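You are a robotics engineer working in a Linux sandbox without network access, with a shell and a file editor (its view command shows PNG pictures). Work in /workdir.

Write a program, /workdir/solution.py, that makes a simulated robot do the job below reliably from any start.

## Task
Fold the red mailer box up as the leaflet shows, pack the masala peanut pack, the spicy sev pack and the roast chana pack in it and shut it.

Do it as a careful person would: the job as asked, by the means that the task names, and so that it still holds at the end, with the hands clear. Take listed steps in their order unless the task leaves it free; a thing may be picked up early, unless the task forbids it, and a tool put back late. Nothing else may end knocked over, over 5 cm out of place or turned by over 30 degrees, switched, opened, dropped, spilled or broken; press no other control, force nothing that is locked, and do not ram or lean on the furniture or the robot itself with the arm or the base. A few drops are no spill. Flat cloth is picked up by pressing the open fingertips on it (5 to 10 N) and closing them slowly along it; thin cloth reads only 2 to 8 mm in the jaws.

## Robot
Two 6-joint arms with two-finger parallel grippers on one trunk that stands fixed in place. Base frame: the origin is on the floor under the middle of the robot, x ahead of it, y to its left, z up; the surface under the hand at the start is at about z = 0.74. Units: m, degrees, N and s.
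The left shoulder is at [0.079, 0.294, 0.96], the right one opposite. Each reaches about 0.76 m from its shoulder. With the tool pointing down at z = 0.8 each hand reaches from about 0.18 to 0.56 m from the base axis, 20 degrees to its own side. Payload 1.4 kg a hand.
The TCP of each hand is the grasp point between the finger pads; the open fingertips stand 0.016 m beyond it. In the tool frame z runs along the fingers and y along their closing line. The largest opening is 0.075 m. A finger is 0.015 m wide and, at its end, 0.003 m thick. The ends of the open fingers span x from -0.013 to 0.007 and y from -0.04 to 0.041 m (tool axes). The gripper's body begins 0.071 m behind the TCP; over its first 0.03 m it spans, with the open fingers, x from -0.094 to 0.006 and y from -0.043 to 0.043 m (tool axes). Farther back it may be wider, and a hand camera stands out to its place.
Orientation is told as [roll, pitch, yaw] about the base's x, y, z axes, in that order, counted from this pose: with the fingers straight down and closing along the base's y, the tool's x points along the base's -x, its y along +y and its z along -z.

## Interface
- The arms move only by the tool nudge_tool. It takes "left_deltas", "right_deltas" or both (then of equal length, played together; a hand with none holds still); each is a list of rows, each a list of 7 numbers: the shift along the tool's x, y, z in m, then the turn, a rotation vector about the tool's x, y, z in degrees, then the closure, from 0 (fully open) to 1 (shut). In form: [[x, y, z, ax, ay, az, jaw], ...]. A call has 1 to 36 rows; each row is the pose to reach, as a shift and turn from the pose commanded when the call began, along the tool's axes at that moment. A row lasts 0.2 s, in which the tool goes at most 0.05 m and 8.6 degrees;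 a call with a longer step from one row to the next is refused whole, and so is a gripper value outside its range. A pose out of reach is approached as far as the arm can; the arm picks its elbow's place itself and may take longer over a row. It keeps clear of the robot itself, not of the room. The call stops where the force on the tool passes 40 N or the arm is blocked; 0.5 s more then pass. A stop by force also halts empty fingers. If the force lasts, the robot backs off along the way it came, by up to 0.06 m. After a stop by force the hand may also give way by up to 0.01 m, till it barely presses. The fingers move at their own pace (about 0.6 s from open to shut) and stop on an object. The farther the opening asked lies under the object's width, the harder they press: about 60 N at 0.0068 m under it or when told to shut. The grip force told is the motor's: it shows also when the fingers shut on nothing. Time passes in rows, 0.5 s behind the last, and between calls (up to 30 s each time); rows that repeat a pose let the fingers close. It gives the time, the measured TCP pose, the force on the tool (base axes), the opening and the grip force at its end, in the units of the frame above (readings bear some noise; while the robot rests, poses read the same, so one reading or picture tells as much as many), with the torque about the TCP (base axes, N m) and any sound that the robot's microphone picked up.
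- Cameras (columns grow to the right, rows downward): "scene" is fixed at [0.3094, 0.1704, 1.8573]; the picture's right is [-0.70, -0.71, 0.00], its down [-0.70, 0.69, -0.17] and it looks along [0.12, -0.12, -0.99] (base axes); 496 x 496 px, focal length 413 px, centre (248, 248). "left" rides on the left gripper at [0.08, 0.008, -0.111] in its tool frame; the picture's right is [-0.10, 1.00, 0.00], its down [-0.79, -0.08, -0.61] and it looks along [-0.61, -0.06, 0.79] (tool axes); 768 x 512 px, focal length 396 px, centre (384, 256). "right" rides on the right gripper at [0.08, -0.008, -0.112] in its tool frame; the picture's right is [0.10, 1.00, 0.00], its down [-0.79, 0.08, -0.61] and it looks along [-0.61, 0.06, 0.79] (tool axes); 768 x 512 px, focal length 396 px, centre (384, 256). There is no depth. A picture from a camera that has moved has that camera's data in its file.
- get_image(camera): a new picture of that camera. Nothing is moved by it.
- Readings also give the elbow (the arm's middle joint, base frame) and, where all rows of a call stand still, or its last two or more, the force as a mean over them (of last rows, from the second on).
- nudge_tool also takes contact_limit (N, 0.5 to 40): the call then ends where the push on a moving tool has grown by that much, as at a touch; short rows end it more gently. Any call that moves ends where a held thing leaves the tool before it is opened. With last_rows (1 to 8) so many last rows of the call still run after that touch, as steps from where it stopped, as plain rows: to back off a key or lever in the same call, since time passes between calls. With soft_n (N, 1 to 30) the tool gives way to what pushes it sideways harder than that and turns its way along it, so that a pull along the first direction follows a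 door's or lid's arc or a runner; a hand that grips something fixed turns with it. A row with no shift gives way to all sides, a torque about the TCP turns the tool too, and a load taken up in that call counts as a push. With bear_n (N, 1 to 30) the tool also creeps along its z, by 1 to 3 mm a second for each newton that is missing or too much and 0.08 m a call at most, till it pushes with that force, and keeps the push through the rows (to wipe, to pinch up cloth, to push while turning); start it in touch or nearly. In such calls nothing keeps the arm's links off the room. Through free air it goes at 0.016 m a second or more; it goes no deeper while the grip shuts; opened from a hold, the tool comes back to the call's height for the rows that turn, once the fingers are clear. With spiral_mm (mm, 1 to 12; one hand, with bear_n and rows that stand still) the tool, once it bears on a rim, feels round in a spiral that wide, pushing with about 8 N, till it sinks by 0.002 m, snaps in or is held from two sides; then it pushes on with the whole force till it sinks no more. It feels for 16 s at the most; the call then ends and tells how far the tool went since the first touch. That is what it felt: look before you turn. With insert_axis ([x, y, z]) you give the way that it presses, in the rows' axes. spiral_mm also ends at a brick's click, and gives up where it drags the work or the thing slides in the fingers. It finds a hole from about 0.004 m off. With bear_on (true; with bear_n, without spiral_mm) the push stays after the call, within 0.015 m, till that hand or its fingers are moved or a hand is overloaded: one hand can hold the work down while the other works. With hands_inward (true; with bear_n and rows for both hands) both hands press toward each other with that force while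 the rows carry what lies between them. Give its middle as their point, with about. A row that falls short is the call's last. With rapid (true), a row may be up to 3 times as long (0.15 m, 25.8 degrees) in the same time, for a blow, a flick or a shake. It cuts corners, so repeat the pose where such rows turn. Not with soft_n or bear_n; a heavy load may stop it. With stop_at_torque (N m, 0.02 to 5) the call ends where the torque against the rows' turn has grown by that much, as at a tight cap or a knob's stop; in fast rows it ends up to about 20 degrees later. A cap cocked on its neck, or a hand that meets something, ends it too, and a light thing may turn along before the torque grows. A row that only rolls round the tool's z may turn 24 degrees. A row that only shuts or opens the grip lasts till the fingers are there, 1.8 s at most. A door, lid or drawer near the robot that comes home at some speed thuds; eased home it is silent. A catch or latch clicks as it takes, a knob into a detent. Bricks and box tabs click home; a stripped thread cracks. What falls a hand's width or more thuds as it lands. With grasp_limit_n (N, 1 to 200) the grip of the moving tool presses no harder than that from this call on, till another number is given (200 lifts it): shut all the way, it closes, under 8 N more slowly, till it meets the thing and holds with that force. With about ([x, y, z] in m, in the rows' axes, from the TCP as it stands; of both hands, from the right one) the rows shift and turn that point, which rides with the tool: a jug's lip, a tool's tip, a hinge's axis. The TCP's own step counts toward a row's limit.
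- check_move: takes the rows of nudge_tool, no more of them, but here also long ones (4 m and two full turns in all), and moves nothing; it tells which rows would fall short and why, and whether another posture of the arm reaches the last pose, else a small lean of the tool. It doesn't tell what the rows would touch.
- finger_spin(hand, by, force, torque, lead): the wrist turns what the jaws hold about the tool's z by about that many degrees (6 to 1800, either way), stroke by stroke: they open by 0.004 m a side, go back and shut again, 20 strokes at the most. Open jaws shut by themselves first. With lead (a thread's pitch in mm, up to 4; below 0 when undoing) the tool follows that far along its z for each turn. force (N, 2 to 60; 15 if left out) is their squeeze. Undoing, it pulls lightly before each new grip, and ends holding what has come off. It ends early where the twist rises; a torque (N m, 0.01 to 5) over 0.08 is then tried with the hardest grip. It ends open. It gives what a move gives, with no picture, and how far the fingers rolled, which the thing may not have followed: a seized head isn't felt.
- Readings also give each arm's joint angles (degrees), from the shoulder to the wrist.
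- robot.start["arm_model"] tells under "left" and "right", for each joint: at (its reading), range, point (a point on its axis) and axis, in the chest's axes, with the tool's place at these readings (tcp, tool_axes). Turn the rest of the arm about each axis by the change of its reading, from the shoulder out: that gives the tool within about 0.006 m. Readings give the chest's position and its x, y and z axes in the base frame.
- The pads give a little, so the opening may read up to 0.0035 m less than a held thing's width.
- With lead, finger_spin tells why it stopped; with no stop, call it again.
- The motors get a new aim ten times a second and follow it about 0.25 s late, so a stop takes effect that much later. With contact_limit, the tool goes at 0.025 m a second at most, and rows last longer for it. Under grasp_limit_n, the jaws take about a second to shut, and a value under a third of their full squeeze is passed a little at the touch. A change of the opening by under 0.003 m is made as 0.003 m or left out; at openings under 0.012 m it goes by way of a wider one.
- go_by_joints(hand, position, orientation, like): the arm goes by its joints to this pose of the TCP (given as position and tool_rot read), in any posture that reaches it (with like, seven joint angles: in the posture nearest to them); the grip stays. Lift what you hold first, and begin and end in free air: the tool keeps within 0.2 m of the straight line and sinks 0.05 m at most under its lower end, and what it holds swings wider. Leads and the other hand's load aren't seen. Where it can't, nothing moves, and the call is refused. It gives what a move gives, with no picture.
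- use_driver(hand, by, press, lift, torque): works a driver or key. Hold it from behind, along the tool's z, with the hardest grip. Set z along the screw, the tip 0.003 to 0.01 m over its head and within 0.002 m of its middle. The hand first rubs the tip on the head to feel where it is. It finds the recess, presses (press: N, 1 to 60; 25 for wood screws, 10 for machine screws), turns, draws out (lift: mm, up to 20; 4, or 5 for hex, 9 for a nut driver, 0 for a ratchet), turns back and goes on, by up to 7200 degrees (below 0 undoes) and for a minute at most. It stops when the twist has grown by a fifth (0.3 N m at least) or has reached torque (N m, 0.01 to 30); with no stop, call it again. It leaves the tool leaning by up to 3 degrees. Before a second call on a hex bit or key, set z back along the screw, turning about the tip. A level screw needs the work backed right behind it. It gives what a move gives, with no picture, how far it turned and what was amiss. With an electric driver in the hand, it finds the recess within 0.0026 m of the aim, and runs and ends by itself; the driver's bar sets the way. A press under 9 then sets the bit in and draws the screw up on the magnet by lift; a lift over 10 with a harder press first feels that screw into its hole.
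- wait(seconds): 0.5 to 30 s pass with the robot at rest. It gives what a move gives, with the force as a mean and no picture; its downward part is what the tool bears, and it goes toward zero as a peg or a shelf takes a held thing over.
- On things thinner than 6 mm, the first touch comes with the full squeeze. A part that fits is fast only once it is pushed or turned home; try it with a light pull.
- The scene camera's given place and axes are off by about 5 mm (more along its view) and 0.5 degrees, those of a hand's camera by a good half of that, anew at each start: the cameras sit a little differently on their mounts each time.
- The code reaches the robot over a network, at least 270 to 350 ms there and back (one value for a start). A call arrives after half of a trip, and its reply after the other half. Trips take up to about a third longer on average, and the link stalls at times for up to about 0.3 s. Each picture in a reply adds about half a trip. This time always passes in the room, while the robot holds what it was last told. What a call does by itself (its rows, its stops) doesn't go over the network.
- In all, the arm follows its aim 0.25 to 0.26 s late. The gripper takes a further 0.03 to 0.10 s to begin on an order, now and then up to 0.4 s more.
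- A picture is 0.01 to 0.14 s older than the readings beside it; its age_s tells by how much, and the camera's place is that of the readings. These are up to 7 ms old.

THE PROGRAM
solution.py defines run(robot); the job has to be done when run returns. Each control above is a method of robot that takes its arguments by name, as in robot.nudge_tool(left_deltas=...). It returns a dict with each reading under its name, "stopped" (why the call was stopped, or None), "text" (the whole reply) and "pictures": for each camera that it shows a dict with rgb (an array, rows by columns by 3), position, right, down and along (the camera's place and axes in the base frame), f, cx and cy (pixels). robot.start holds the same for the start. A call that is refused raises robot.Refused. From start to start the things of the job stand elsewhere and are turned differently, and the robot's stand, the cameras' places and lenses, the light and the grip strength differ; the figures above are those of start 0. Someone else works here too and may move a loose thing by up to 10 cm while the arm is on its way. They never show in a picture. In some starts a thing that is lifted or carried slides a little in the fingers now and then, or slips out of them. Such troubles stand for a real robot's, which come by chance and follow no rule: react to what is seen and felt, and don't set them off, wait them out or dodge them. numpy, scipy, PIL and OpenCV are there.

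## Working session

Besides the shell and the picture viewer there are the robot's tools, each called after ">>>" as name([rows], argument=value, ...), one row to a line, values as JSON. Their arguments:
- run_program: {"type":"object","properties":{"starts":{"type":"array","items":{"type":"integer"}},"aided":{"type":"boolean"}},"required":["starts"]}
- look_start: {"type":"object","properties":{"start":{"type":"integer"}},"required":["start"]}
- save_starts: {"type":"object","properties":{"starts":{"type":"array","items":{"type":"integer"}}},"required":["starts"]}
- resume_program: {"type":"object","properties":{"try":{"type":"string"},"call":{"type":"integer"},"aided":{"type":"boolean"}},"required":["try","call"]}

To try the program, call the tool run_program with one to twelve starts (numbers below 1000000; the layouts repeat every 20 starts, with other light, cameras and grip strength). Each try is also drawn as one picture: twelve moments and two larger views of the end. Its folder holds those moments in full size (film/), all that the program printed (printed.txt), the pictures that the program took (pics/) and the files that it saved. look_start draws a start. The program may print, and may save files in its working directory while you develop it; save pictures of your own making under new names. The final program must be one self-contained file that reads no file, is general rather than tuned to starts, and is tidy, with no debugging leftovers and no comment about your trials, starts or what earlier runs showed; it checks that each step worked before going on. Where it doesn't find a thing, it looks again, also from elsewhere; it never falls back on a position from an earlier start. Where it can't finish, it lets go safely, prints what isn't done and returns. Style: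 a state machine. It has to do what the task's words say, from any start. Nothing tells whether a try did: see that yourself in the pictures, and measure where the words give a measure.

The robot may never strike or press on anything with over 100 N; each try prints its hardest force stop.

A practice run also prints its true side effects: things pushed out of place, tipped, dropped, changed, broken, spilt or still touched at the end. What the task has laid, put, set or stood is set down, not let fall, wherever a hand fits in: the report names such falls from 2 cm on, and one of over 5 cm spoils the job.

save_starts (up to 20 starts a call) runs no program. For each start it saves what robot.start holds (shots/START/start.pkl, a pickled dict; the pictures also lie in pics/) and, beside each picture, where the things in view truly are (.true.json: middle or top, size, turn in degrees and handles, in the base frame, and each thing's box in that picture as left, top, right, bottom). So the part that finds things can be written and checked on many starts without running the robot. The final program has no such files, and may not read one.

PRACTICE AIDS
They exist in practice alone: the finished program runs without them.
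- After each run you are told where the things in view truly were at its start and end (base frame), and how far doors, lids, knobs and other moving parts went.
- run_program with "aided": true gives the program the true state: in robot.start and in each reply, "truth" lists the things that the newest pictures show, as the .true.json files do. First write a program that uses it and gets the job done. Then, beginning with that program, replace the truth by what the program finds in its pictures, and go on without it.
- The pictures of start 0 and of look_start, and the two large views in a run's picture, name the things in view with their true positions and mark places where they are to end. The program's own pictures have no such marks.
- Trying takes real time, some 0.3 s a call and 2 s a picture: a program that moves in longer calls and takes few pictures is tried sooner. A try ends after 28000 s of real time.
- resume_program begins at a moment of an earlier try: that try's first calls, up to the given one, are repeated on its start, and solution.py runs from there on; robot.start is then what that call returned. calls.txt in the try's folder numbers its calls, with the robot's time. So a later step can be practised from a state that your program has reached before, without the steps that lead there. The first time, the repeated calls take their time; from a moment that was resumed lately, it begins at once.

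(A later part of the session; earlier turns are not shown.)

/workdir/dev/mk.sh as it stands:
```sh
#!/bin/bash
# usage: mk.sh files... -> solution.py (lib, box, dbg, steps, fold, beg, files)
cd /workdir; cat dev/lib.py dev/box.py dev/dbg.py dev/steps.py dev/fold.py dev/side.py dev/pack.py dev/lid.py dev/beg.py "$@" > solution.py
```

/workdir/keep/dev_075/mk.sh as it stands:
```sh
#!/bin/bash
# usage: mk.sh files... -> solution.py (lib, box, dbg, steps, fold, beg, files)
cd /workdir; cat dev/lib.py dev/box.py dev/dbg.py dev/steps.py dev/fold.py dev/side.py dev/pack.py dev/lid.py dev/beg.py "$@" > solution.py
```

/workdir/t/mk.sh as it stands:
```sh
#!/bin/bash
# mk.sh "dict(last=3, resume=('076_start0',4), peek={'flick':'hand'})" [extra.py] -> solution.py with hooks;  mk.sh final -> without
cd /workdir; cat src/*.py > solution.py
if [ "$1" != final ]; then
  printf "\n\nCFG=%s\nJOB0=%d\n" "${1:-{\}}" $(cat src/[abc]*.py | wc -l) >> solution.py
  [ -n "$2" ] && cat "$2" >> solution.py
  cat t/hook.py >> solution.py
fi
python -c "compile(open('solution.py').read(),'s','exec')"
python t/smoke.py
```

>>> run_program(starts=[100,101,102,103,104,105])

```text
start 100: the program ran to its end; ended at 923 s after 483 calls; force stops 0; side effects: none; picture: runs/134_start100/film.png
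truly, at the start (base frame, m): red mailer box middle [0.423, 0.196, 0.741], turned -102.0 degrees; masala peanut pack middle [0.353, -0.226, 0.757], turned -77.0 degrees; red mailer box inside top [0.427, 0.195, 0.743], turned -102.0 degrees; spicy sev pack middle [0.426, -0.205, 0.757], turned -74.0 degrees; roast chana pack middle [0.499, -0.184, 0.757], turned -71.0 degrees; red mailer box right front ear middle [0.314, 0.101, 0.741], turned to -0.0 degrees (shut 90.0, open 0.0); red mailer box right outer wall middle [0.398, 0.073, 0.741], turned to -0.0 degrees (shut 90.0, open 0.0); red mailer box right wall top middle [0.391, 0.037, 0.741], turned to 0.0 degrees (shut 90.0, open 0.0); red mailer box front wall middle [0.337, 0.214, 0.741], turned to 0.0 degrees (shut 90.0, open 0.0); red mailer box right inner wall middle [0.384, 0.003, 0.741], turned to 0.0 degrees (shut 90.0, open 0.0); pack tray middle [0.426, -0.205, 0.747], turned -74.0 degrees; red mailer box right back ear middle [0.486, 0.066, 0.741], turned to 0.0 degrees (shut 90.0, open 0.0); red mailer box left front ear middle [0.361, 0.326, 0.741], turned to -0.0 degrees (shut 90.0, open 0.0); red mailer box back wall middle [0.511, 0.178, 0.741], turned to -0.0 degrees (shut 90.0, open 0.0); red mailer box left outer wall middle [0.449, 0.319, 0.741], turned to -0.0 degrees (shut 90.0, open 0.0); red mailer box right lid wing middle [0.575, 0.056, 0.741], turned to 0.0 degrees (shut 90.0, open 0.0)
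truly, at the end (base frame, m): red mailer box middle [0.42, 0.064, 0.741], turned -65.0 degrees; pack tray middle [0.426, -0.205, 0.747], turned -74.0 degrees; red mailer box right wall top middle [0.457, -0.017, 0.807], turned to 81.0 degrees (shut 90.0, open 0.0); red mailer box right outer wall middle [0.459, -0.02, 0.774], turned to 89.6 degrees (shut 90.0, open 0.0); red mailer box right inner wall middle [0.456, -0.014, 0.776], turned to 98.3 degrees (shut 90.0, open 0.0); red mailer box right lid wing middle [0.454, -0.008, 0.78], turned to 95.1 degrees (shut 90.0, open 0.0); red mailer box front wall middle [0.368, 0.041, 0.774], turned to 89.2 degrees (shut 90.0, open 0.0); red mailer box tuck flap middle [0.371, 0.042, 0.773], turned to 88.4 degrees (shut 90.0, open 0.0); red mailer box left wall top middle [0.382, 0.146, 0.807], turned to 82.6 degrees (shut 90.0, open 0.0); red mailer box lid middle [0.42, 0.065, 0.804], turned to 91.2 degrees (shut 90.0, open 0.0); red mailer box left outer wall middle [0.381, 0.149, 0.774], turned to 89.6 degrees (shut 90.0, open 0.0); red mailer box left inner wall middle [0.384, 0.143, 0.775], turned to 96.7 degrees (shut 90.0, open 0.0); red mailer box left lid wing middle [0.387, 0.139, 0.78], turned to 90.2 degrees (shut 90.0, open 0.0); red mailer box back wall middle [0.471, 0.088, 0.774], turned to 91.2 degrees (shut 90.0, open 0.0)
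truly, parts that move: red mailer box right front ear turns from 90 (shut) to 0 (open) degrees: -0 at the start, -77.1 to 167.3 on the way, 89.5 at the end; red mailer box right outer wall turns from 90 (shut) to 0 (open) degrees: -0 at the start, -0 to 90.4 on the way, 89.6 at the end; red mailer box right wall top turns from 90 (shut) to 0 (open) degrees: 0 at the start, 0 to 98.4 on the way, 81 at the end; red mailer box front wall turns from 90 (shut) to 0 (open) degrees: 0 at the start, 0 to 161 on the way, 89.2 at the end; red mailer box right inner wall turns from 90 (shut) to 0 (open) degrees: 0 at the start, 0 to 107.2 on the way, 98.3 at the end; red mailer box right back ear turns from 90 (shut) to 0 (open) degrees: 0 at the start, -73.8 to 166.7 on the way, 89.5 at the end; red mailer box left front ear turns from 90 (shut) to 0 (open) degrees: -0 at the start, -77.1 to 162.7 on the way, 89.5 at the end; red mailer box back wall turns from 90 (shut) to 0 (open) degrees: -0 at the start, -0 to 159.9 on the way, 91.2 at the end
The box is folded, packed and shut.

start 101: the program ran to its end; ended at 1030 s after 521 calls; force stops 0; side effects: none; picture: runs/134_start101/film.png
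truly, at the start (base frame, m): red mailer box middle [0.403, 0.151, 0.741], turned -103.0 degrees; masala peanut pack middle [0.361, -0.157, 0.757], turned -99.0 degrees; red mailer box inside top [0.407, 0.151, 0.743], turned -103.0 degrees; spicy sev pack middle [0.436, -0.165, 0.757], turned -96.0 degrees; roast chana pack middle [0.512, -0.173, 0.757], turned -93.0 degrees; red mailer box front wall middle [0.317, 0.171, 0.741], turned to 0.0 degrees (shut 90.0, open 0.0); red mailer box right front ear middle [0.292, 0.059, 0.741], turned to -0.0 degrees (shut 90.0, open 0.0); red mailer box right inner wall middle [0.36, -0.041, 0.741], turned to 0.0 degrees (shut 90.0, open 0.0); red mailer box right outer wall middle [0.375, 0.029, 0.741], turned to -0.0 degrees (shut 90.0, open 0.0); pack tray middle [0.436, -0.165, 0.747], turned -96.0 degrees; red mailer box right wall top middle [0.367, -0.006, 0.741], turned to 0.0 degrees (shut 90.0, open 0.0); red mailer box left front ear middle [0.343, 0.283, 0.741], turned to -0.0 degrees (shut 90.0, open 0.0); red mailer box back wall middle [0.49, 0.132, 0.741], turned to -0.0 degrees (shut 90.0, open 0.0); red mailer box right back ear middle [0.463, 0.02, 0.741], turned to 0.0 degrees (shut 90.0, open 0.0); red mailer box left outer wall middle [0.431, 0.274, 0.741], turned to -0.0 degrees (shut 90.0, open 0.0); red mailer box left wall top middle [0.439, 0.309, 0.741], turned to 0.0 degrees (shut 90.0, open 0.0)
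truly, at the end (base frame, m): red mailer box middle [0.417, 0.074, 0.741], turned -62.0 degrees; pack tray middle [0.436, -0.165, 0.747], turned -96.0 degrees; red mailer box right wall top middle [0.458, -0.006, 0.807], turned to 81.0 degrees (shut 90.0, open 0.0); red mailer box right outer wall middle [0.46, -0.009, 0.774], turned to 89.6 degrees (shut 90.0, open 0.0); red mailer box right inner wall middle [0.457, -0.003, 0.776], turned to 98.3 degrees (shut 90.0, open 0.0); red mailer box front wall middle [0.366, 0.047, 0.774], turned to 89.3 degrees (shut 90.0, open 0.0); red mailer box tuck flap middle [0.369, 0.049, 0.773], turned to 88.2 degrees (shut 90.0, open 0.0); red mailer box lid middle [0.417, 0.074, 0.804], turned to 91.4 degrees (shut 90.0, open 0.0); red mailer box left wall top middle [0.375, 0.154, 0.807], turned to 81.5 degrees (shut 90.0, open 0.0); red mailer box left outer wall middle [0.373, 0.157, 0.774], turned to 89.6 degrees (shut 90.0, open 0.0); red mailer box left inner wall middle [0.377, 0.15, 0.776], turned to 97.8 degrees (shut 90.0, open 0.0); red mailer box left lid wing middle [0.38, 0.147, 0.78], turned to 90.9 degrees (shut 90.0, open 0.0); red mailer box back wall middle [0.466, 0.1, 0.774], turned to 91.0 degrees (shut 90.0, open 0.0)
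truly, parts that move: red mailer box front wall turns from 90 (shut) to 0 (open) degrees: 0 at the start, -0.1 to 151.3 on the way, 89.3 at the end; red mailer box right front ear turns from 90 (shut) to 0 (open) degrees: -0 at the start, -41.9 to 162.5 on the way, 89.5 at the end; red mailer box right inner wall turns from 90 (shut) to 0 (open) degrees: 0 at the start, 0 to 107 on the way, 98.3 at the end; red mailer box right outer wall turns from 90 (shut) to 0 (open) degrees: -0 at the start, -0 to 90.4 on the way, 89.6 at the end; red mailer box right wall top turns from 90 (shut) to 0 (open) degrees: 0 at the start, 0 to 98.5 on the way, 81 at the end; red mailer box left front ear turns from 90 (shut) to 0 (open) degrees: -0 at the start, -41.9 to 167.1 on the way, 89.5 at the end; red mailer box back wall turns from 90 (shut) to 0 (open) degrees: -0 at the start, -0 to 161.7 on the way, 91 at the end; red mailer box right back ear turns from 90 (shut) to 0 (open) degrees: 0 at the start, -78.9 to 172 on the way, 89.5 at the end
The box is folded, packed and shut.

start 102: the program ran to its end; ended at 925 s after 474 calls; force stops 0; side effects: none; picture: runs/134_start102/film.png
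truly, at the start (base frame, m): red mailer box middle [0.372, 0.15, 0.741], turned -62.0 degrees; masala peanut pack middle [0.359, -0.179, 0.757], turned -78.0 degrees; red mailer box inside top [0.376, 0.152, 0.743], turned -62.0 degrees; spicy sev pack middle [0.432, -0.159, 0.757], turned -75.0 degrees; roast chana pack middle [0.506, -0.14, 0.757], turned -72.0 degrees; red mailer box front wall middle [0.294, 0.109, 0.741], turned to 0.0 degrees (shut 90.0, open 0.0); pack tray middle [0.432, -0.159, 0.747], turned -75.0 degrees; red mailer box right front ear middle [0.348, 0.008, 0.741], turned to -0.0 degrees (shut 90.0, open 0.0); red mailer box right outer wall middle [0.431, 0.039, 0.741], turned to -0.0 degrees (shut 90.0, open 0.0); red mailer box left front ear middle [0.241, 0.211, 0.741], turned to -0.0 degrees (shut 90.0, open 0.0); red mailer box left outer wall middle [0.314, 0.262, 0.741], turned to -0.0 degrees (shut 90.0, open 0.0); red mailer box back wall middle [0.451, 0.192, 0.741], turned to -0.0 degrees (shut 90.0, open 0.0); red mailer box right wall top middle [0.448, 0.007, 0.741], turned to 0.0 degrees (shut 90.0, open 0.0); red mailer box right back ear middle [0.504, 0.089, 0.741], turned to 0.0 degrees (shut 90.0, open 0.0); red mailer box right inner wall middle [0.464, -0.024, 0.741], turned to 0.0 degrees (shut 90.0, open 0.0); red mailer box left wall top middle [0.297, 0.293, 0.741], turned to 0.0 degrees (shut 90.0, open 0.0)
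truly, at the end (base frame, m): red mailer box middle [0.415, 0.061, 0.741], turned -64.0 degrees; pack tray middle [0.432, -0.159, 0.747], turned -75.0 degrees; red mailer box right wall top middle [0.454, -0.021, 0.807], turned to 81.6 degrees (shut 90.0, open 0.0); red mailer box right outer wall middle [0.455, -0.024, 0.774], turned to 89.6 degrees (shut 90.0, open 0.0); red mailer box right lid wing middle [0.451, -0.012, 0.78], turned to 90.7 degrees (shut 90.0, open 0.0); red mailer box right inner wall middle [0.452, -0.017, 0.776], turned to 97.7 degrees (shut 90.0, open 0.0); red mailer box front wall middle [0.363, 0.036, 0.774], turned to 89.2 degrees (shut 90.0, open 0.0); red mailer box tuck flap middle [0.366, 0.037, 0.773], turned to 88.4 degrees (shut 90.0, open 0.0); red mailer box lid middle [0.415, 0.061, 0.804], turned to 91.2 degrees (shut 90.0, open 0.0); red mailer box left wall top middle [0.376, 0.142, 0.807], turned to 82.1 degrees (shut 90.0, open 0.0); red mailer box left outer wall middle [0.374, 0.145, 0.774], turned to 89.6 degrees (shut 90.0, open 0.0); red mailer box left inner wall middle [0.377, 0.139, 0.775], turned to 97.2 degrees (shut 90.0, open 0.0); red mailer box left lid wing middle [0.381, 0.133, 0.78], turned to 95.4 degrees (shut 90.0, open 0.0); red mailer box back wall middle [0.465, 0.085, 0.774], turned to 91.1 degrees (shut 90.0, open 0.0)
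truly, parts that move: red mailer box front wall turns from 90 (shut) to 0 (open) degrees: 0 at the start, 0 to 161 on the way, 89.2 at the end; red mailer box right front ear turns from 90 (shut) to 0 (open) degrees: -0 at the start, -77 to 167.3 on the way, 89.5 at the end; red mailer box right outer wall turns from 90 (shut) to 0 (open) degrees: -0 at the start, -0 to 90.4 on the way, 89.6 at the end; red mailer box left front ear turns from 90 (shut) to 0 (open) degrees: -0 at the start, -77 to 166.3 on the way, 89.5 at the end; red mailer box left outer wall turns from 90 (shut) to 0 (open) degrees: -0 at the start, -0 to 90.3 on the way, 89.6 at the end; red mailer box back wall turns from 90 (shut) to 0 (open) degrees: -0 at the start, -0 to 160.2 on the way, 91.1 at the end; red mailer box right wall top turns from 90 (shut) to 0 (open) degrees: 0 at the start, 0 to 98.3 on the way, 81.6 at the end; red mailer box right back ear turns from 90 (shut) to 0 (open) degrees: 0 at the start, -74.4 to 165.9 on the way, 89.5 at the end
The box is folded, packed and shut.

start 103: the program ran to its end; ended at 1021 s after 533 calls; force stops 0; side effects: none; picture: runs/134_start103/film.png
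truly, at the start (base frame, m): red mailer box middle [0.426, 0.205, 0.741], turned -116.0 degrees; masala peanut pack middle [0.392, -0.229, 0.757], turned -66.0 degrees; red mailer box inside top [0.429, 0.203, 0.743], turned -116.0 degrees; spicy sev pack middle [0.459, -0.195, 0.757], turned -63.0 degrees; roast chana pack middle [0.527, -0.16, 0.757], turned -60.0 degrees; pack tray middle [0.459, -0.195, 0.747], turned -63.0 degrees; red mailer box right front ear middle [0.297, 0.139, 0.741], turned to -0.0 degrees (shut 90.0, open 0.0); red mailer box right outer wall middle [0.371, 0.092, 0.741], turned to -0.0 degrees (shut 90.0, open 0.0); red mailer box front wall middle [0.346, 0.243, 0.741], turned to 0.0 degrees (shut 90.0, open 0.0); red mailer box right wall top middle [0.356, 0.059, 0.741], turned to 0.0 degrees (shut 90.0, open 0.0); red mailer box right inner wall middle [0.341, 0.027, 0.741], turned to 0.0 degrees (shut 90.0, open 0.0); red mailer box right back ear middle [0.455, 0.064, 0.741], turned to 0.0 degrees (shut 90.0, open 0.0); red mailer box back wall middle [0.506, 0.167, 0.741], turned to -0.0 degrees (shut 90.0, open 0.0); red mailer box left front ear middle [0.396, 0.347, 0.741], turned to -0.0 degrees (shut 90.0, open 0.0); red mailer box right lid wing middle [0.539, 0.033, 0.741], turned to 0.0 degrees (shut 90.0, open 0.0); red mailer box left outer wall middle [0.48, 0.319, 0.741], turned to -0.0 degrees (shut 90.0, open 0.0)
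truly, at the end (base frame, m): red mailer box middle [0.417, 0.072, 0.741], turned -65.0 degrees; pack tray middle [0.46, -0.195, 0.747], turned -63.0 degrees; red mailer box right wall top middle [0.455, -0.01, 0.807], turned to 80.8 degrees (shut 90.0, open 0.0); red mailer box right outer wall middle [0.457, -0.013, 0.774], turned to 89.6 degrees (shut 90.0, open 0.0); red mailer box right inner wall middle [0.454, -0.006, 0.776], turned to 98.5 degrees (shut 90.0, open 0.0); red mailer box front wall middle [0.365, 0.047, 0.774], turned to 89.2 degrees (shut 90.0, open 0.0); red mailer box tuck flap middle [0.368, 0.049, 0.773], turned to 88.4 degrees (shut 90.0, open 0.0); red mailer box left wall top middle [0.378, 0.153, 0.807], turned to 81.8 degrees (shut 90.0, open 0.0); red mailer box lid middle [0.417, 0.072, 0.804], turned to 91.2 degrees (shut 90.0, open 0.0); red mailer box left outer wall middle [0.376, 0.156, 0.774], turned to 89.6 degrees (shut 90.0, open 0.0); red mailer box left inner wall middle [0.38, 0.15, 0.775], turned to 97.5 degrees (shut 90.0, open 0.0); red mailer box left lid wing middle [0.382, 0.147, 0.78], turned to 89.1 degrees (shut 90.0, open 0.0); red mailer box back wall middle [0.467, 0.096, 0.774], turned to 91.1 degrees (shut 90.0, open 0.0)
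truly, parts that move: red mailer box right front ear turns from 90 (shut) to 0 (open) degrees: -0 at the start, -51.9 to 165.8 on the way, 89.5 at the end; red mailer box right outer wall turns from 90 (shut) to 0 (open) degrees: -0 at the start, -0 to 90.4 on the way, 89.6 at the end; red mailer box front wall turns from 90 (shut) to 0 (open) degrees: 0 at the start, -0.2 to 154 on the way, 89.2 at the end; red mailer box right wall top turns from 90 (shut) to 0 (open) degrees: 0 at the start, 0 to 98.7 on the way, 80.8 at the end; red mailer box right inner wall turns from 90 (shut) to 0 (open) degrees: 0 at the start, 0 to 112.2 on the way, 98.5 at the end; red mailer box right back ear turns from 90 (shut) to 0 (open) degrees: 0 at the start, -75.6 to 170.9 on the way, 89.5 at the end; red mailer box back wall turns from 90 (shut) to 0 (open) degrees: -0 at the start, -0 to 160.6 on the way, 91.1 at the end; red mailer box left front ear turns from 90 (shut) to 0 (open) degrees: -0 at the start, -51.9 to 165.2 on the way, 89.5 at the end
Trouble while trying to pack the roast chana pack: stopped in row 5 (right hand): the held thing left the tool; the commanded pose is now the measured one
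The box is folded, packed and shut.

start 104: the program ran to its end; ended at 966 s after 502 calls; force stops 0; side effects: none; picture: runs/134_start104/film.png
truly, at the start (base frame, m): red mailer box middle [0.435, 0.221, 0.741], turned -56.0 degrees; masala peanut pack middle [0.404, -0.216, 0.757], turned -70.0 degrees; red mailer box inside top [0.438, 0.223, 0.743], turned -56.0 degrees; spicy sev pack middle [0.474, -0.187, 0.757], turned -67.0 degrees; roast chana pack middle [0.544, -0.157, 0.757], turned -64.0 degrees; red mailer box front wall middle [0.361, 0.171, 0.741], turned to 0.0 degrees (shut 90.0, open 0.0); red mailer box left front ear middle [0.298, 0.267, 0.741], turned to -0.0 degrees (shut 90.0, open 0.0); red mailer box right front ear middle [0.426, 0.077, 0.741], turned to -0.0 degrees (shut 90.0, open 0.0); red mailer box left outer wall middle [0.364, 0.326, 0.741], turned to -0.0 degrees (shut 90.0, open 0.0); red mailer box left wall top middle [0.344, 0.355, 0.741], turned to 0.0 degrees (shut 90.0, open 0.0); red mailer box right outer wall middle [0.505, 0.117, 0.741], turned to -0.0 degrees (shut 90.0, open 0.0); red mailer box left inner wall middle [0.324, 0.385, 0.741], turned to 0.0 degrees (shut 90.0, open 0.0); red mailer box right wall top middle [0.525, 0.087, 0.741], turned to 0.0 degrees (shut 90.0, open 0.0); red mailer box back wall middle [0.508, 0.271, 0.741], turned to -0.0 degrees (shut 90.0, open 0.0); red mailer box left back ear middle [0.443, 0.365, 0.741], turned to 0.0 degrees (shut 90.0, open 0.0); red mailer box right inner wall middle [0.545, 0.058, 0.741], turned to 0.0 degrees (shut 90.0, open 0.0)
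truly, at the end (base frame, m): red mailer box middle [0.435, 0.07, 0.741], turned -63.0 degrees; pack tray middle [0.474, -0.187, 0.747], turned -67.0 degrees; red mailer box right wall top middle [0.477, -0.01, 0.807], turned to 80.3 degrees (shut 90.0, open 0.0); red mailer box right outer wall middle [0.478, -0.013, 0.774], turned to 89.7 degrees (shut 90.0, open 0.0); red mailer box right inner wall middle [0.475, -0.006, 0.776], turned to 99.0 degrees (shut 90.0, open 0.0); red mailer box right lid wing middle [0.473, -0.001, 0.78], turned to 92.4 degrees (shut 90.0, open 0.0); red mailer box front wall middle [0.384, 0.044, 0.774], turned to 89.3 degrees (shut 90.0, open 0.0); red mailer box tuck flap middle [0.387, 0.045, 0.773], turned to 88.3 degrees (shut 90.0, open 0.0); red mailer box lid middle [0.435, 0.07, 0.804], turned to 91.3 degrees (shut 90.0, open 0.0); red mailer box left wall top middle [0.393, 0.15, 0.807], turned to 82.3 degrees (shut 90.0, open 0.0); red mailer box left outer wall middle [0.392, 0.153, 0.774], turned to 89.6 degrees (shut 90.0, open 0.0); red mailer box left inner wall middle [0.395, 0.147, 0.775], turned to 97.0 degrees (shut 90.0, open 0.0); red mailer box left lid wing middle [0.399, 0.143, 0.78], turned to 92.0 degrees (shut 90.0, open 0.0); red mailer box back wall middle [0.485, 0.096, 0.774], turned to 91.1 degrees (shut 90.0, open 0.0)
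truly, parts that move: red mailer box front wall turns from 90 (shut) to 0 (open) degrees: 0 at the start, 0 to 149.8 on the way, 89.3 at the end; red mailer box left front ear turns from 90 (shut) to 0 (open) degrees: -0 at the start, -37.1 to 163.9 on the way, 89.5 at the end; red mailer box right front ear turns from 90 (shut) to 0 (open) degrees: -0 at the start, -37.1 to 172 on the way, 89.5 at the end; red mailer box left outer wall turns from 90 (shut) to 0 (open) degrees: -0 at the start, -0 to 90.4 on the way, 89.6 at the end; red mailer box left wall top turns from 90 (shut) to 0 (open) degrees: 0 at the start, 0 to 97.5 on the way, 82.3 at the end; red mailer box right outer wall turns from 90 (shut) to 0 (open) degrees: -0 at the start, -0 to 90.4 on the way, 89.7 at the end; red mailer box left inner wall turns from 90 (shut) to 0 (open) degrees: 0 at the start, 0 to 112.3 on the way, 97 at the end; red mailer box right wall top turns from 90 (shut) to 0 (open) degrees: 0 at the start, 0 to 98.6 on the way, 80.3 at the end
Trouble while trying to pack the spicy sev pack: the spicy sev pack has been moved
The box is folded, packed and shut.

start 105: the program ran to its end; ended at 358 s after 185 calls; force stops 1, the hardest at 40 N; side effects: none; picture: runs/134_start105/film.png
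truly, at the start (base frame, m): red mailer box middle [0.392, 0.181, 0.741], turned -56.0 degrees; masala peanut pack middle [0.332, -0.187, 0.757], turned -105.0 degrees; red mailer box inside top [0.396, 0.183, 0.743], turned -56.0 degrees; spicy sev pack middle [0.407, -0.203, 0.757], turned -102.0 degrees; roast chana pack middle [0.481, -0.218, 0.757], turned -99.0 degrees; red mailer box front wall middle [0.319, 0.132, 0.741], turned to 0.0 degrees (shut 90.0, open 0.0); pack tray middle [0.407, -0.203, 0.747], turned -102.0 degrees; red mailer box right front ear middle [0.384, 0.037, 0.741], turned to -0.0 degrees (shut 90.0, open 0.0); red mailer box right outer wall middle [0.463, 0.076, 0.741], turned to -0.0 degrees (shut 90.0, open 0.0); red mailer box left front ear middle [0.256, 0.228, 0.741], turned to -0.0 degrees (shut 90.0, open 0.0); red mailer box right wall top middle [0.483, 0.047, 0.741], turned to 0.0 degrees (shut 90.0, open 0.0); red mailer box left outer wall middle [0.322, 0.286, 0.741], turned to -0.0 degrees (shut 90.0, open 0.0); red mailer box back wall middle [0.467, 0.231, 0.741], turned to -0.0 degrees (shut 90.0, open 0.0); red mailer box right inner wall middle [0.502, 0.017, 0.741], turned to 0.0 degrees (shut 90.0, open 0.0); red mailer box right back ear middle [0.529, 0.134, 0.741], turned to 0.0 degrees (shut 90.0, open 0.0); red mailer box left wall top middle [0.302, 0.315, 0.741], turned to 0.0 degrees (shut 90.0, open 0.0)
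truly, at the end (base frame, m): red mailer box middle [0.399, 0.093, 0.753], turned -6.0 degrees; masala peanut pack middle [0.332, -0.187, 0.757], turned -105.0 degrees; red mailer box inside top [0.399, 0.097, 0.754], turned -6.0 degrees; spicy sev pack middle [0.407, -0.203, 0.757], turned -102.0 degrees; roast chana pack middle [0.481, -0.218, 0.757], turned -99.0 degrees; red mailer box tuck flap middle [0.427, 0.35, 0.757], turned to 1.2 degrees (shut 90.0, open 0.0); pack tray middle [0.407, -0.203, 0.747], turned -102.0 degrees; red mailer box lid middle [0.418, 0.267, 0.747], turned to 6.3 degrees (shut 90.0, open 0.0); red mailer box left lid wing middle [0.312, 0.279, 0.747], turned to 0.1 degrees (shut 90.0, open 0.0); red mailer box left front ear middle [0.279, 0.039, 0.795], turned to -22.9 degrees (shut 90.0, open 0.0); red mailer box right lid wing middle [0.523, 0.256, 0.747], turned to 0.1 degrees (shut 90.0, open 0.0); red mailer box front wall middle [0.393, 0.037, 0.796], turned to 75.8 degrees (shut 90.0, open 0.0); red mailer box back wall middle [0.408, 0.181, 0.742], turned to 11.3 degrees (shut 90.0, open 0.0); red mailer box left back ear middle [0.294, 0.192, 0.742], turned to 0.1 degrees (shut 90.0, open 0.0); red mailer box right front ear middle [0.504, 0.015, 0.795], turned to -22.9 degrees (shut 90.0, open 0.0); red mailer box right back ear middle [0.523, 0.167, 0.742], turned to 0.1 degrees (shut 90.0, open 0.0)
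truly, parts that move: red mailer box front wall turns from 90 (shut) to 0 (open) degrees: 0 at the start, 0 to 153.4 on the way, 75.8 at the end; red mailer box right front ear turns from 90 (shut) to 0 (open) degrees: -0 at the start, -48.9 to 0.1 on the way, -22.9 at the end; red mailer box right outer wall turns from 90 (shut) to 0 (open) degrees: -0 at the start, -0 to 0.9 on the way, 0 at the end; red mailer box left front ear turns from 90 (shut) to 0 (open) degrees: -0 at the start, -48.9 to 0.1 on the way, -22.9 at the end; red mailer box right wall top turns from 90 (shut) to 0 (open) degrees: 0 at the start, 0 to 0 on the way, -0 at the end; red mailer box left outer wall turns from 90 (shut) to 0 (open) degrees: -0 at the start, -0 to 1.1 on the way, 0.1 at the end; red mailer box back wall turns from 90 (shut) to 0 (open) degrees: -0 at the start, -0 to 38.4 on the way, 11.3 at the end; red mailer box right inner wall turns from 90 (shut) to 0 (open) degrees: 0 at the start, 0 to 0 on the way, 0 at the end
Trouble while trying to fold the back wall: stopped in row 3 (right hand): the force on the tool passed its limit at 40 N (the readings are from after the stop); the commanded pose is now the measured one
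Not done: fold the front wall, fold the back wall, close the left side, lock the left side, close the right side, lock the right side, fold the right wing, fold the left wing, fold the tuck flap, crease the tuck flap, pack the masala peanut pack, pack the spicy sev pack, pack the roast chana pack, shut the lid
```

View /workdir/runs/134_start105/film.png

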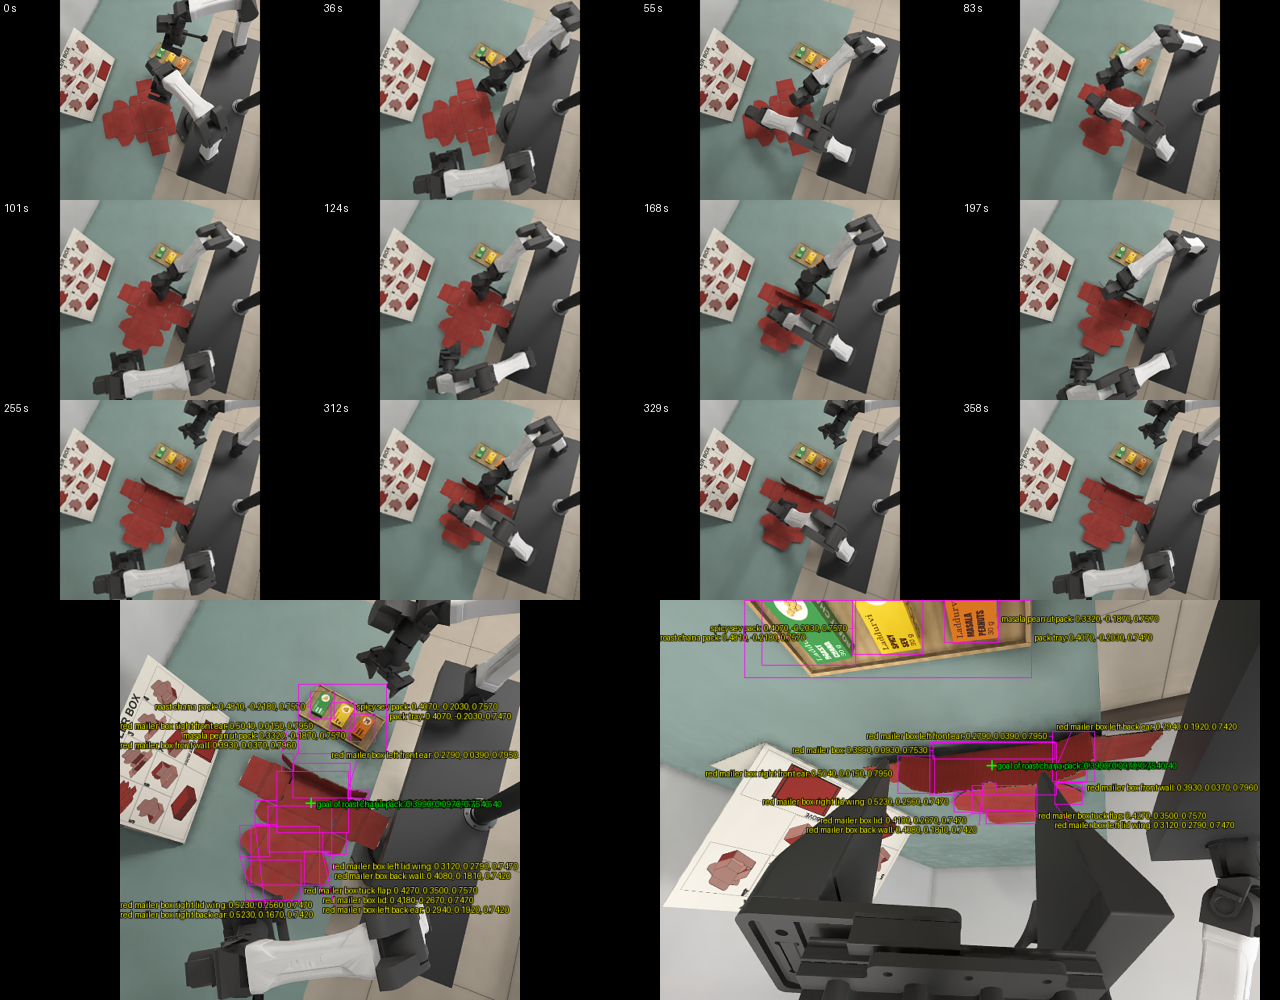

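```bash
cd /workdir; sed -n 296,448p src/d_job.py
```

```text
    def round_wall(self, hand, angle, radius, push=0, lean=52, gap=0):
        """The aim that has the fingertip behind the hand's wall when that stands at an angle."""
        out = SIDE[hand] * EX
        along, normal = out * cosd(angle) + EZ * sind(angle), EZ * cosd(angle) - out * sind(angle)
        return self.box.aim(HALF_X * out + (0, 20, CARD / 2) + radius * along - 4 * normal, scoop(hand, lean),
                            push * normal, at=lower_pad(hand) if gap else TIP, gap=gap)

    def wall_angle(self, hand):
        """The angle of the hand's wall, from where the fingertip behind it is."""
        x, _, z = self.box.local(self.arms.where(hand)) * (SIDE[hand], 1, 1) - (HALF_X, 0, CARD / 2)
        return (heading((x, z)) + np.degrees(4 / max(np.hypot(x, z), 10))) % 360

    def drive(self, hand, first, last, aim, push):
        """Sweep a wall up to an angle, pushing harder for as long as the finger lags; return the push."""
        for _ in range(4):
            angles = np.linspace(first, last, int(abs(last - first) / 12) + 2)[1:]
            self.arms.move(hand, *[aim(angle, push) for angle in angles], pace=18)
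            first = self.wall_angle(hand)
            if last - first < 5 or push >= 12:
                break
            push = min(12, push + 0.16 * (last - first))
        return push

    def overfold(self, hand, first, push, forces, goal, radius):
        """Fold a wall so far over the base that it springs back to upright."""
        def aim(angle, push, radius=52):
            return self.round_wall(hand, angle, radius, push, np.interp(angle, (90, 150), (52, 30)))

        self.drive(hand, first, 126, aim, push)
        for force in forces:
            self.arms.move(hand, aim(min(self.wall_angle(hand) + 5, 160), force, radius), pace=10)
            if self.wall_angle(hand) > goal + 6 * self.repeats:
                break
        self.arms.move(hand, aim(140, 0), aim(115, 0), self.round_wall(hand, 80, 60),
                       self.round_wall(hand, 50, 110), pace=20)

    def feel_table(self, point, R):
        """Touch the table with the left hand's lower pad, and return the height that it reads there."""
        def aim(z, **more):
            return self.box.aim(point + z * EZ, R, at=lower_pad('left'), **more)

        self.arms.swing(left=[aim(45, gap=OPEN)])
        self.arms.move('left', aim(12), aim(-4, push=-EZ, pace=4), pace=15, rest=1)
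        return self.box.local(self.arms.where('left'))[2] * EZ

    def tuck_edge(self, angles=()):
        R, t = self.box.panel('tuck', angles)
        return R @ vec(289, 20, 0) + t

    def flick(self):
        """Lift the tuck flap's edge by friction on one corner of a pad, so far that it stays up a little."""
        arms, box, pad, edge = self.arms, self.box, lower_pad('left'), self.tuck_edge()
        level = self.feel_table(edge * (1, 1, 0) + 14 * EX, scoop('left', 10, 24, 13))
        arms.move('left', box.aim(edge * (1, 1, 0) + level, scoop('left', 10, 24, 13), (-8, 0, -1.5), at=pad), pace=7)
        beside, aims = box.local(arms.where('left')) - edge, []
        for back, lid, tuck, lift in ((3, 5, 3, 1), (5, 11, 6, 1.6), (6, 19, 8, 2.2), (6, 27, 8, 2.5)):
            angles = {'back': back, 'lid': lid, 'tuck': tuck}
            R = scoop('left', 10 + 0.3 * (back + lid + tuck), 24, 13)
            push = box.panel('tuck', angles)[0] @ (-8, 0, lift)
            aims.append(box.aim(self.tuck_edge(angles) + beside, R, push, at=pad))
        self.eyes.expect({'back': 0}, 1)
        self.eyes.expect({'lid': 6, 'tuck': 0}, 5)
        if beside[0] > -14:
            arms.move('left', *aims)
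        here = box.local(arms.where('left'))
        arms.move('left', box.aim(here, scoop('left', 25), at=pad),
                  box.aim((330, 20, max(0.7 * here[2], 30)), scoop('left', 35), at=pad))
        self.eyes.look('scene', 'left')

    def raise_lid(self, first, last, radius):
        """With the lower finger under the tuck flap, swing the lid and the back wall up."""
        self.arms.move('left', *[self.round_wall('left', angle, np.interp(angle, (15, 50), radius), 1.2, 55, OPEN)
                                 for angle in np.linspace(first, last, int((last - first) / 12) + 1)], pace=25)

    def prop_lid(self):
        """Bend the back crease so that the lid stands off the table."""
        arms, box = self.arms, self.box
        self.press(23, True, right=box.aim((-30, 20, CARD), scoop('right', 30, 15)))
        for _ in range(4):
            if self.tuck_edge()[2] < 7:
                self.flick()
        require(self.tuck_edge()[2] > 5, 'the tuck flap does not come off the table')
        level = self.feel_table(vec(309, 20, 0), scoop('left', 57))
        level += np.clip(self.tuck_edge()[2] / 2 - 3, 0.5, 10) * EZ
        arms.move('left', *[box.aim(vec(x, 20, 0) + level, scoop('left', 57), at=lower_pad('left'))
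                            for x in (309, 260)], pace=8)
        self.eyes.expect({'back': 14, 'lid': 9}, 7)
        self.raise_lid(8, 58 + 4 * self.repeats, (200, 200))
        arms.move('left', *[self.round_wall('left', angle, radius, gap=OPEN)
                            for angle, radius in ((35, 205), (20, 220), (20, 255), (35, 275))])
        self.lift('right')

    def scoop_front(self):
        """Tip the blank over its propped back wall, get under the front wall and raise it."""
        arms, box = self.arms, self.box

        def aim(angle, radius, push=0):
            return self.round_wall('right', angle, radius, push, gap=OPEN)

        spot, R = box.panel('back')[0] @ vec(45, 20, 0) + HALF_X * EX, scoop('left', 5, 15)
        self.hover('left', box.aim(spot + 90 * EZ, R, gap=0))
        arms.move('left', box.aim(spot + 12 * EZ, R), box.aim((*spot[:2], 4), R, -5 * EZ, pace=6))
        arms.swing(right=[aim(25, 130)])
        arms.move('right', aim(11, 82), aim(16, 45), pace=20)
        self.lift('left', by=60)
        self.press(24, left=box.aim((20, 10, CARD), scoop('left', 36, 15)))
        self.eyes.expect({'front': 86, 'left front ear': -25, 'right front ear': -25})
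        push = self.drive('right', 16, 72, lambda angle, push: aim(angle, 48, push * min(1, angle / 30)), 6)
        arms.move('right', aim(45, 50), aim(24, 70), aim(24, 95))
        return push

    def fold_front(self):
        arms, box = self.arms, self.box
        if self.is_folded(front=25):
            push = 5.5
            self.press(24, True, left=box.aim((20, 10, CARD), scoop('left', 36, 15)))
            self.eyes.expect({'front': 86, 'left front ear': -25, 'right front ear': -25})
            arms.swing(right=[self.round_wall('right', 25, 130)])
        else:
            push = self.scoop_front() - 1
        arms.move('right', self.round_wall('right', 24, 95, lean=48), self.round_wall('right', 22, 58, lean=50))
        self.overfold('right', 25, push, (10, 13, 16, 19, 22, 25), 154, 52)
        self.lift('left', by=90)

    def fold_back(self):
        """Fold the back wall, while the right hand holds the base down and leans out of the lid's way."""
        arms, box, eyes, angle = self.arms, self.box, self.eyes, self.box.angles['back']

        def leaning(lean, force):
            return upright.but(R=box.R @ scoop('right', lean, 22), push=-force * EZ)

        arms.swing(left=[self.round_wall('left', min(angle, 40), 275, gap=OPEN)])
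        self.hover('right', box.aim((-100, 20, 150), scoop('right', 20, 22), gap=0),
                   box.aim((-18, 0, 95), scoop('right', 4, 22)))
        self.press(22, right=box.aim((-18, 0, CARD), scoop('right', 0, 22)))
        upright = arms.aim['right']
        eyes.expect({'front': 66, 'left front ear': -15, 'right front ear': -15}, 10)
        arms.move('right', leaning(32, 22))
        eyes.look('scene', 'left')
        eyes.expect({'back': 85, 'lid': -35, 'left back ear': -38, 'right back ear': -38})
        eyes.expect({'front': 70, 'left front ear': -16, 'right front ear': -16}, 10)
        if angle < 50:
            slope = max(15, angle + 0.6 * box.angles['lid'])
            arms.move('left', *[self.round_wall('left', slope - 10, radius, 0, 55, OPEN) for radius in (245, 172)])
            self.raise_lid(slope, 110, (172, 184))
            arms.move('left', *[self.round_wall('left', *at, gap=OPEN) for at in ((85, 190), (55, 200), (42, 245))])
        arms.move('left', *[self.round_wall('left', *at, lean=57) for at in ((38, 245), (30, 130), (42, 58))])
        self.overfold('left', 50, 6.5, (14, 19, 23, 26, 29, 32, 34), 163, 59)
        self.folds['back'] += 1
        arms.move('right', leaning(32, 15), leaning(40, 15), pace=15, rest=2)
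        arms.move('right', leaning(0, 12), bend=5)
        self.lift('right', by=100)
        arms.swing(left=[box.aim((260, 20, 130), scoop('left', 45))])
```

```bash
cd /workdir && t/mk.sh "dict(last=3)"; sed -n '100,185p' runs/134_start105/calls.txt | awk '{printf "%s:%s%s ", $1,$2,($4=="get_image"?"i":"")}'
```

```text
smoke ok
100:196.4 101:196.7i 102:197.1i 103:199.2 104:201.9 105:203.6 106:205.6 107:207.2 108:208.3 109:209.3 110:210.4 111:211.6 112:214.3 113:217.3 114:220.4 115:220.7i 116:221.1i 117:221.6i 118:226.4 119:226.7i 120:227.1i 121:230.5 122:232.1 123:233.9 124:237.2 125:238.5 126:241.9 127:243.5 128:245.3 129:248.6 130:251.4 131:254.7 132:255.2i 133:255.7i 134:256.1i 135:260.9 136:261.2i 137:261.8i 138:265.3 139:267.0 140:268.8 141:272.0 142:273.2 143:276.5 144:278.0 145:279.8 146:283.1 147:285.9 148:289.1 149:289.4i 150:289.8i 151:290.3i 152:295.0 153:295.4i 154:295.9i 155:299.4 156:301.0 157:302.8 158:305.9 159:307.1 160:310.3 161:311.7 162:313.5 163:316.8 164:319.6 165:322.8 166:323.1i 167:323.6i 168:324.1i 169:328.9 170:329.2i 171:329.6i 172:333.1 173:334.8 174:336.6 175:339.9 176:341.1 177:344.3 178:345.7 179:347.6 180:350.8 181:353.7 182:356.9 183:357.2i 184:357.7i 185:358.2i 
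```

>>> run_program(starts=[105], aided=true)

```text
start 105: the program ran to its end; ended at 244 s after 129 calls; force stops 0; side effects: none; picture: runs/135_start105/film.png
truly, at the start (base frame, m): red mailer box middle [0.392, 0.181, 0.741], turned -56.0 degrees; masala peanut pack middle [0.332, -0.187, 0.757], turned -105.0 degrees; red mailer box inside top [0.396, 0.183, 0.743], turned -56.0 degrees; spicy sev pack middle [0.407, -0.203, 0.757], turned -102.0 degrees; roast chana pack middle [0.481, -0.218, 0.757], turned -99.0 degrees; red mailer box front wall middle [0.319, 0.132, 0.741], turned to 0.0 degrees (shut 90.0, open 0.0); pack tray middle [0.407, -0.203, 0.747], turned -102.0 degrees; red mailer box right front ear middle [0.384, 0.037, 0.741], turned to -0.0 degrees (shut 90.0, open 0.0); red mailer box right outer wall middle [0.463, 0.076, 0.741], turned to -0.0 degrees (shut 90.0, open 0.0); red mailer box left front ear middle [0.256, 0.228, 0.741], turned to -0.0 degrees (shut 90.0, open 0.0); red mailer box right wall top middle [0.483, 0.047, 0.741], turned to 0.0 degrees (shut 90.0, open 0.0); red mailer box left outer wall middle [0.322, 0.286, 0.741], turned to -0.0 degrees (shut 90.0, open 0.0); red mailer box back wall middle [0.467, 0.231, 0.741], turned to -0.0 degrees (shut 90.0, open 0.0); red mailer box right inner wall middle [0.502, 0.017, 0.741], turned to 0.0 degrees (shut 90.0, open 0.0); red mailer box right back ear middle [0.529, 0.134, 0.741], turned to 0.0 degrees (shut 90.0, open 0.0); red mailer box left wall top middle [0.302, 0.315, 0.741], turned to 0.0 degrees (shut 90.0, open 0.0)
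truly, at the end (base frame, m): red mailer box middle [0.404, 0.123, 0.742], turned -5.0 degrees; masala peanut pack middle [0.332, -0.187, 0.757], turned -105.0 degrees; red mailer box inside top [0.404, 0.127, 0.743], turned -5.0 degrees; spicy sev pack middle [0.407, -0.203, 0.757], turned -102.0 degrees; roast chana pack middle [0.481, -0.218, 0.757], turned -99.0 degrees; red mailer box tuck flap middle [0.417, 0.276, 0.907], turned to -1.3 degrees (shut 90.0, open 0.0); pack tray middle [0.407, -0.203, 0.747], turned -102.0 degrees; red mailer box lid middle [0.412, 0.219, 0.847], turned to -40.9 degrees (shut 90.0, open 0.0); red mailer box left lid wing middle [0.306, 0.228, 0.847], turned to 0.0 degrees (shut 90.0, open 0.0); red mailer box right lid wing middle [0.517, 0.21, 0.847], turned to 0.1 degrees (shut 90.0, open 0.0); red mailer box left back ear middle [0.302, 0.206, 0.772], turned to -41.9 degrees (shut 90.0, open 0.0); red mailer box back wall middle [0.409, 0.18, 0.774], turned to 87.9 degrees (shut 90.0, open 0.0); red mailer box left front ear middle [0.284, 0.06, 0.769], turned to -20.5 degrees (shut 90.0, open 0.0); red mailer box right back ear middle [0.518, 0.188, 0.772], turned to -41.9 degrees (shut 90.0, open 0.0); red mailer box front wall middle [0.398, 0.058, 0.773], turned to 74.4 degrees (shut 90.0, open 0.0); red mailer box right front ear middle [0.51, 0.04, 0.769], turned to -20.5 degrees (shut 90.0, open 0.0)
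truly, parts that move: red mailer box front wall turns from 90 (shut) to 0 (open) degrees: 0 at the start, 0 to 161 on the way, 74.4 at the end; red mailer box right front ear turns from 90 (shut) to 0 (open) degrees: -0 at the start, -77 to 0.1 on the way, -20.5 at the end; red mailer box right outer wall turns from 90 (shut) to 0 (open) degrees: -0 at the start, -0 to 0.7 on the way, 0.1 at the end; red mailer box left front ear turns from 90 (shut) to 0 (open) degrees: -0 at the start, -77 to 0.1 on the way, -20.5 at the end; red mailer box right wall top turns from 90 (shut) to 0 (open) degrees: 0 at the start, 0 to 0 on the way, -0 at the end; red mailer box left outer wall turns from 90 (shut) to 0 (open) degrees: -0 at the start, -0 to 0.9 on the way, 0 at the end; red mailer box back wall turns from 90 (shut) to 0 (open) degrees: -0 at the start, -0 to 160.5 on the way, 87.9 at the end; red mailer box right inner wall turns from 90 (shut) to 0 (open) degrees: 0 at the start, 0 to 0 on the way, 0 at the end
```

```bash
cd /workdir && sed -n '60,117p' runs/134_start105/calls.txt | awk '{printf "%s:%s%s ", $1,$2,($4=="get_image"?"i":"")}'; echo; ls runs/134_start105/pics | grep png | tr '\n' ' '; echo; ls runs/134_start105/film; sed -n '/== 2 fold/,$p' runs/135_start105/log.txt | cut -c1-200
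```

```text
60:113.7 61:115.5 62:115.8i 63:116.3i 64:118.8 65:121.5 66:124.3 67:126.9 68:129.3 69:132.4 70:135.4 71:135.7i 72:136.2i 73:136.7i 74:141.0 75:141.2i 76:141.7i 77:145.0 78:148.1 79:149.9 80:151.7 81:153.5 82:156.0 83:157.4 84:159.2 85:161.7 86:163.3 87:164.5 88:167.7 89:169.0 90:170.4 91:171.8 92:173.2 93:176.6 94:179.5 95:182.5 96:182.8i 97:183.5i 98:183.9i 99:192.5 100:196.4 101:196.7i 102:197.1i 103:199.2 104:201.9 105:203.6 106:205.6 107:207.2 108:208.3 109:209.3 110:210.4 111:211.6 112:214.3 113:217.3 114:220.4 115:220.7i 116:221.1i 117:221.6i 
000_left.png 000_right.png 000_scene.png 005_scene.png 007_left.png 010_left.png 012_left.png 015_left.png 019_right.png 022_right.png 024_right.png 027_right.png 030_scene.png 031_left.png 032_right.png 035_scene.png 036_left.png 044_scene.png 045_left.png 047_scene.png 048_left.png 056_scene.png 057_left.png 060_scene.png 061_left.png 062_right.png 065_scene.png 066_right.png 078_scene.png 079_left.png 089_scene.png 090_left.png 091_right.png 093_scene.png 094_left.png 118_scene.png 119_left.png 120_right.png 124_scene.png 125_right.png 140_scene.png 141_left.png 142_right.png 144_scene.png 145_left.png 159_scene.png 160_left.png 161_right.png 163_scene.png 164_left.png 177_scene.png 178_left.png 179_right.png 181_scene.png 182_left.png 195_scene.png 196_left.png 197_right.png 199_scene.png 200_left.png 213_scene.png 214_left.png 215_right.png 
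00_0s.png
01_36s.png
02_55s.png
03_83s.png
04_101s.png
05_124s.png
06_168s.png
07_197s.png
08_255s.png
09_312s.png
10_329s.png
11_358s.png
== 2 fold the front wall #73 t133 real155
s #74 hover:141/scoop_front:396 l at[100  20 101] e[0 0 0] w0
L #76 confirm:137/hover:142 sl 0.97 [407 119  86] d[ 5.3 -0.6  0.3] tilt14.0 
m #77 scoop_front:397/fold_front:415 l at[102  30   3] e[ 2 10 -1] w0
s #78 scoop_front:398/fold_front:415 r at[-176   17   55] e[-1 -3  2] w75
m #79 scoop_front:399/fold_front:415 r at[-102   19   12] e[-1 -1  2] w75
m #80 lift:157/scoop_front:400 l at[103  32  61] e[ 1  2 -2] w0
s #81 press:147/scoop_front:401 l at[20 11 49] e[0 1 1] w0
m #82 press:150/scoop_front:401 l at[17 10  8] e[-3  0  9] w0
m #83 press:153/scoop_front:401 l at[19 10  5] e[ 2  1 -3] w0
m #84 press:153/scoop_front:401 l at[22 14  0] e[ 4  3 -4] w0
m #85 drive:312/scoop_front:403 r at[-71  21  48] e[4 1 2] w75
m #86 scoop_front:404/fold_front:415 r at[-144   20   35] e[ 0  0 -1] w75
m #87 fold_front:416 r at[-114   21   20] e[-3  1  0] w0
m #88 drive:312/overfold:324 r at[-31  24  44] e[-2  4 -2] w0
m #89 overfold:326/fold_front:417 r at[-24  25  39] e[ 1  5 -4] w0
m #90 overfold:326/fold_front:417 r at[-21  25  35] e[-2  5 -3] w0
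m #91 overfold:326/fold_front:417 r at[-18  25  31] e[-3  5 -3] w0
m #92 overfold:326/fold_front:417 r at[-16  25  26] e[-4  5 -4] w0
m #93 overfold:326/fold_front:417 r at[-15  25  18] e[-6  5 -6] w0
m #94 overfold:329/fold_front:417 r at[-129   19   82] e[ 2 -1 -1] w0
m #95 lift:157/fold_front:418 l at[20 17 88] e[-2  4 -2] w0
s #96 park:127/inspect:130 l at[317  37 204] e[-2 -1 -1] w75
s #96 park:127/inspect:130 r at[-339   57  203] e[ 0  2 -2] w75
L #99 inspect:134 slr 0.91 0.91 0.86 0.88 [408 119  86] d[4.6 0.3 0.1] tilt13.0 front91 Lfe-40 Rfe-40(-38)
== 3 fold the back wall #99 t182 real210
s #100 fold_back:427 l at[326  20  58] e[0 0 0] w75
s #101 hover:141/fold_back:428 r at[-19   0  96] e[-1  0  1] w0
L #103 confirm:137/hover:142 sr 0.98 [408 119  86] d[ 4.9 -0.   0.3] tilt13.0 
s #104 press:147/fold_back:430 r at[-19   0  48] e[-1  0  1] w0
m #105 press:150/fold_back:430 r at[-18   0   6] e[0 0 7] w0
m #106 press:153/fold_back:430 r at[-19   1   5] e[-1  1 -1] w0
m #107 press:153/fold_back:430 r at[-23   2   1] e[-4  2 -4] w0
m #108 fold_back:433 r at[-34   4  -3] e[-15   3  -8] w0
L #110 fold_back:434 sl 0.94 [405 114  85] d[5.9 2.9 0.5] front67 Lfe-15~10 Rfe-16(-14)
m #111 fold_back:439 l at[231  19  15] e[ 3 -1 -1] w75
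m #112 raise_lid:367/fold_back:440 l at[ -3  21 177] e[0 1 1] w75
m #113 fold_back:441 l at[242  21 163] e[1 1 1] w75
m #114 fold_back:442 l at[104  20  37] e[1 0 0] w0
m #115 drive:312/overfold:324 l at[31 22 45] e[ 2  2 -1] w0
m #116 overfold:326/fold_back:443 l at[24 23 41] e[ 2  3 -8] w0
m #117 overfold:326/fold_back:443 l at[18 24 35] e[ 3  4 -8] w0
m #118 overfold:326/fold_back:443 l at[14 26 29] e[ 6  6 -6] w0
m #119 overfold:326/fold_back:443 l at[12 26 23] e[ 8  6 -6] w0
m #120 overfold:326/fold_back:443 l at[11 29 15] e[  8   9 -10] w0
m #121 overfold:329/fold_back:443 l at[129  21  82] e[-1  1 -1] w0
m #122 fold_back:445 r at[-29  -1   0] e[-15   1  -5] w0
m #123 fold_back:446 r at[-10  -8   4] e[ 3 -6  0] w0
m #124 lift:157/fold_back:447 r at[-11  -8  99] e[-1  1 -5] w0
s #125 fold_back:448 l at[258  20 131] e[-2  0  1] w0
s #126 park:127/inspect:130 l at[323  47 204] e[ 0  1 -1] w75
s #126 park:127/inspect:130 r at[-335   42  204] e[-1 -1 -1] w75
L #129 inspect:134 slr 0.97 0.76 0.81 0.78 0.75 0.77 0.81 0.75 [409 123  86] d[4.9 0.5 0.6] front75 back86 lid-39 Lfe-19 Lbe-43 Rfe-18(-20) Rbe-44(-42)
== 4 close the left side #129 t243 real288
STOP
t243 real288 calls129 off [ 0.5 -0.1  0.4 -0.9  1.7 -0. ] [ 1.4 -0.7  0.1 -3.4  1.6 -2.4]
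```

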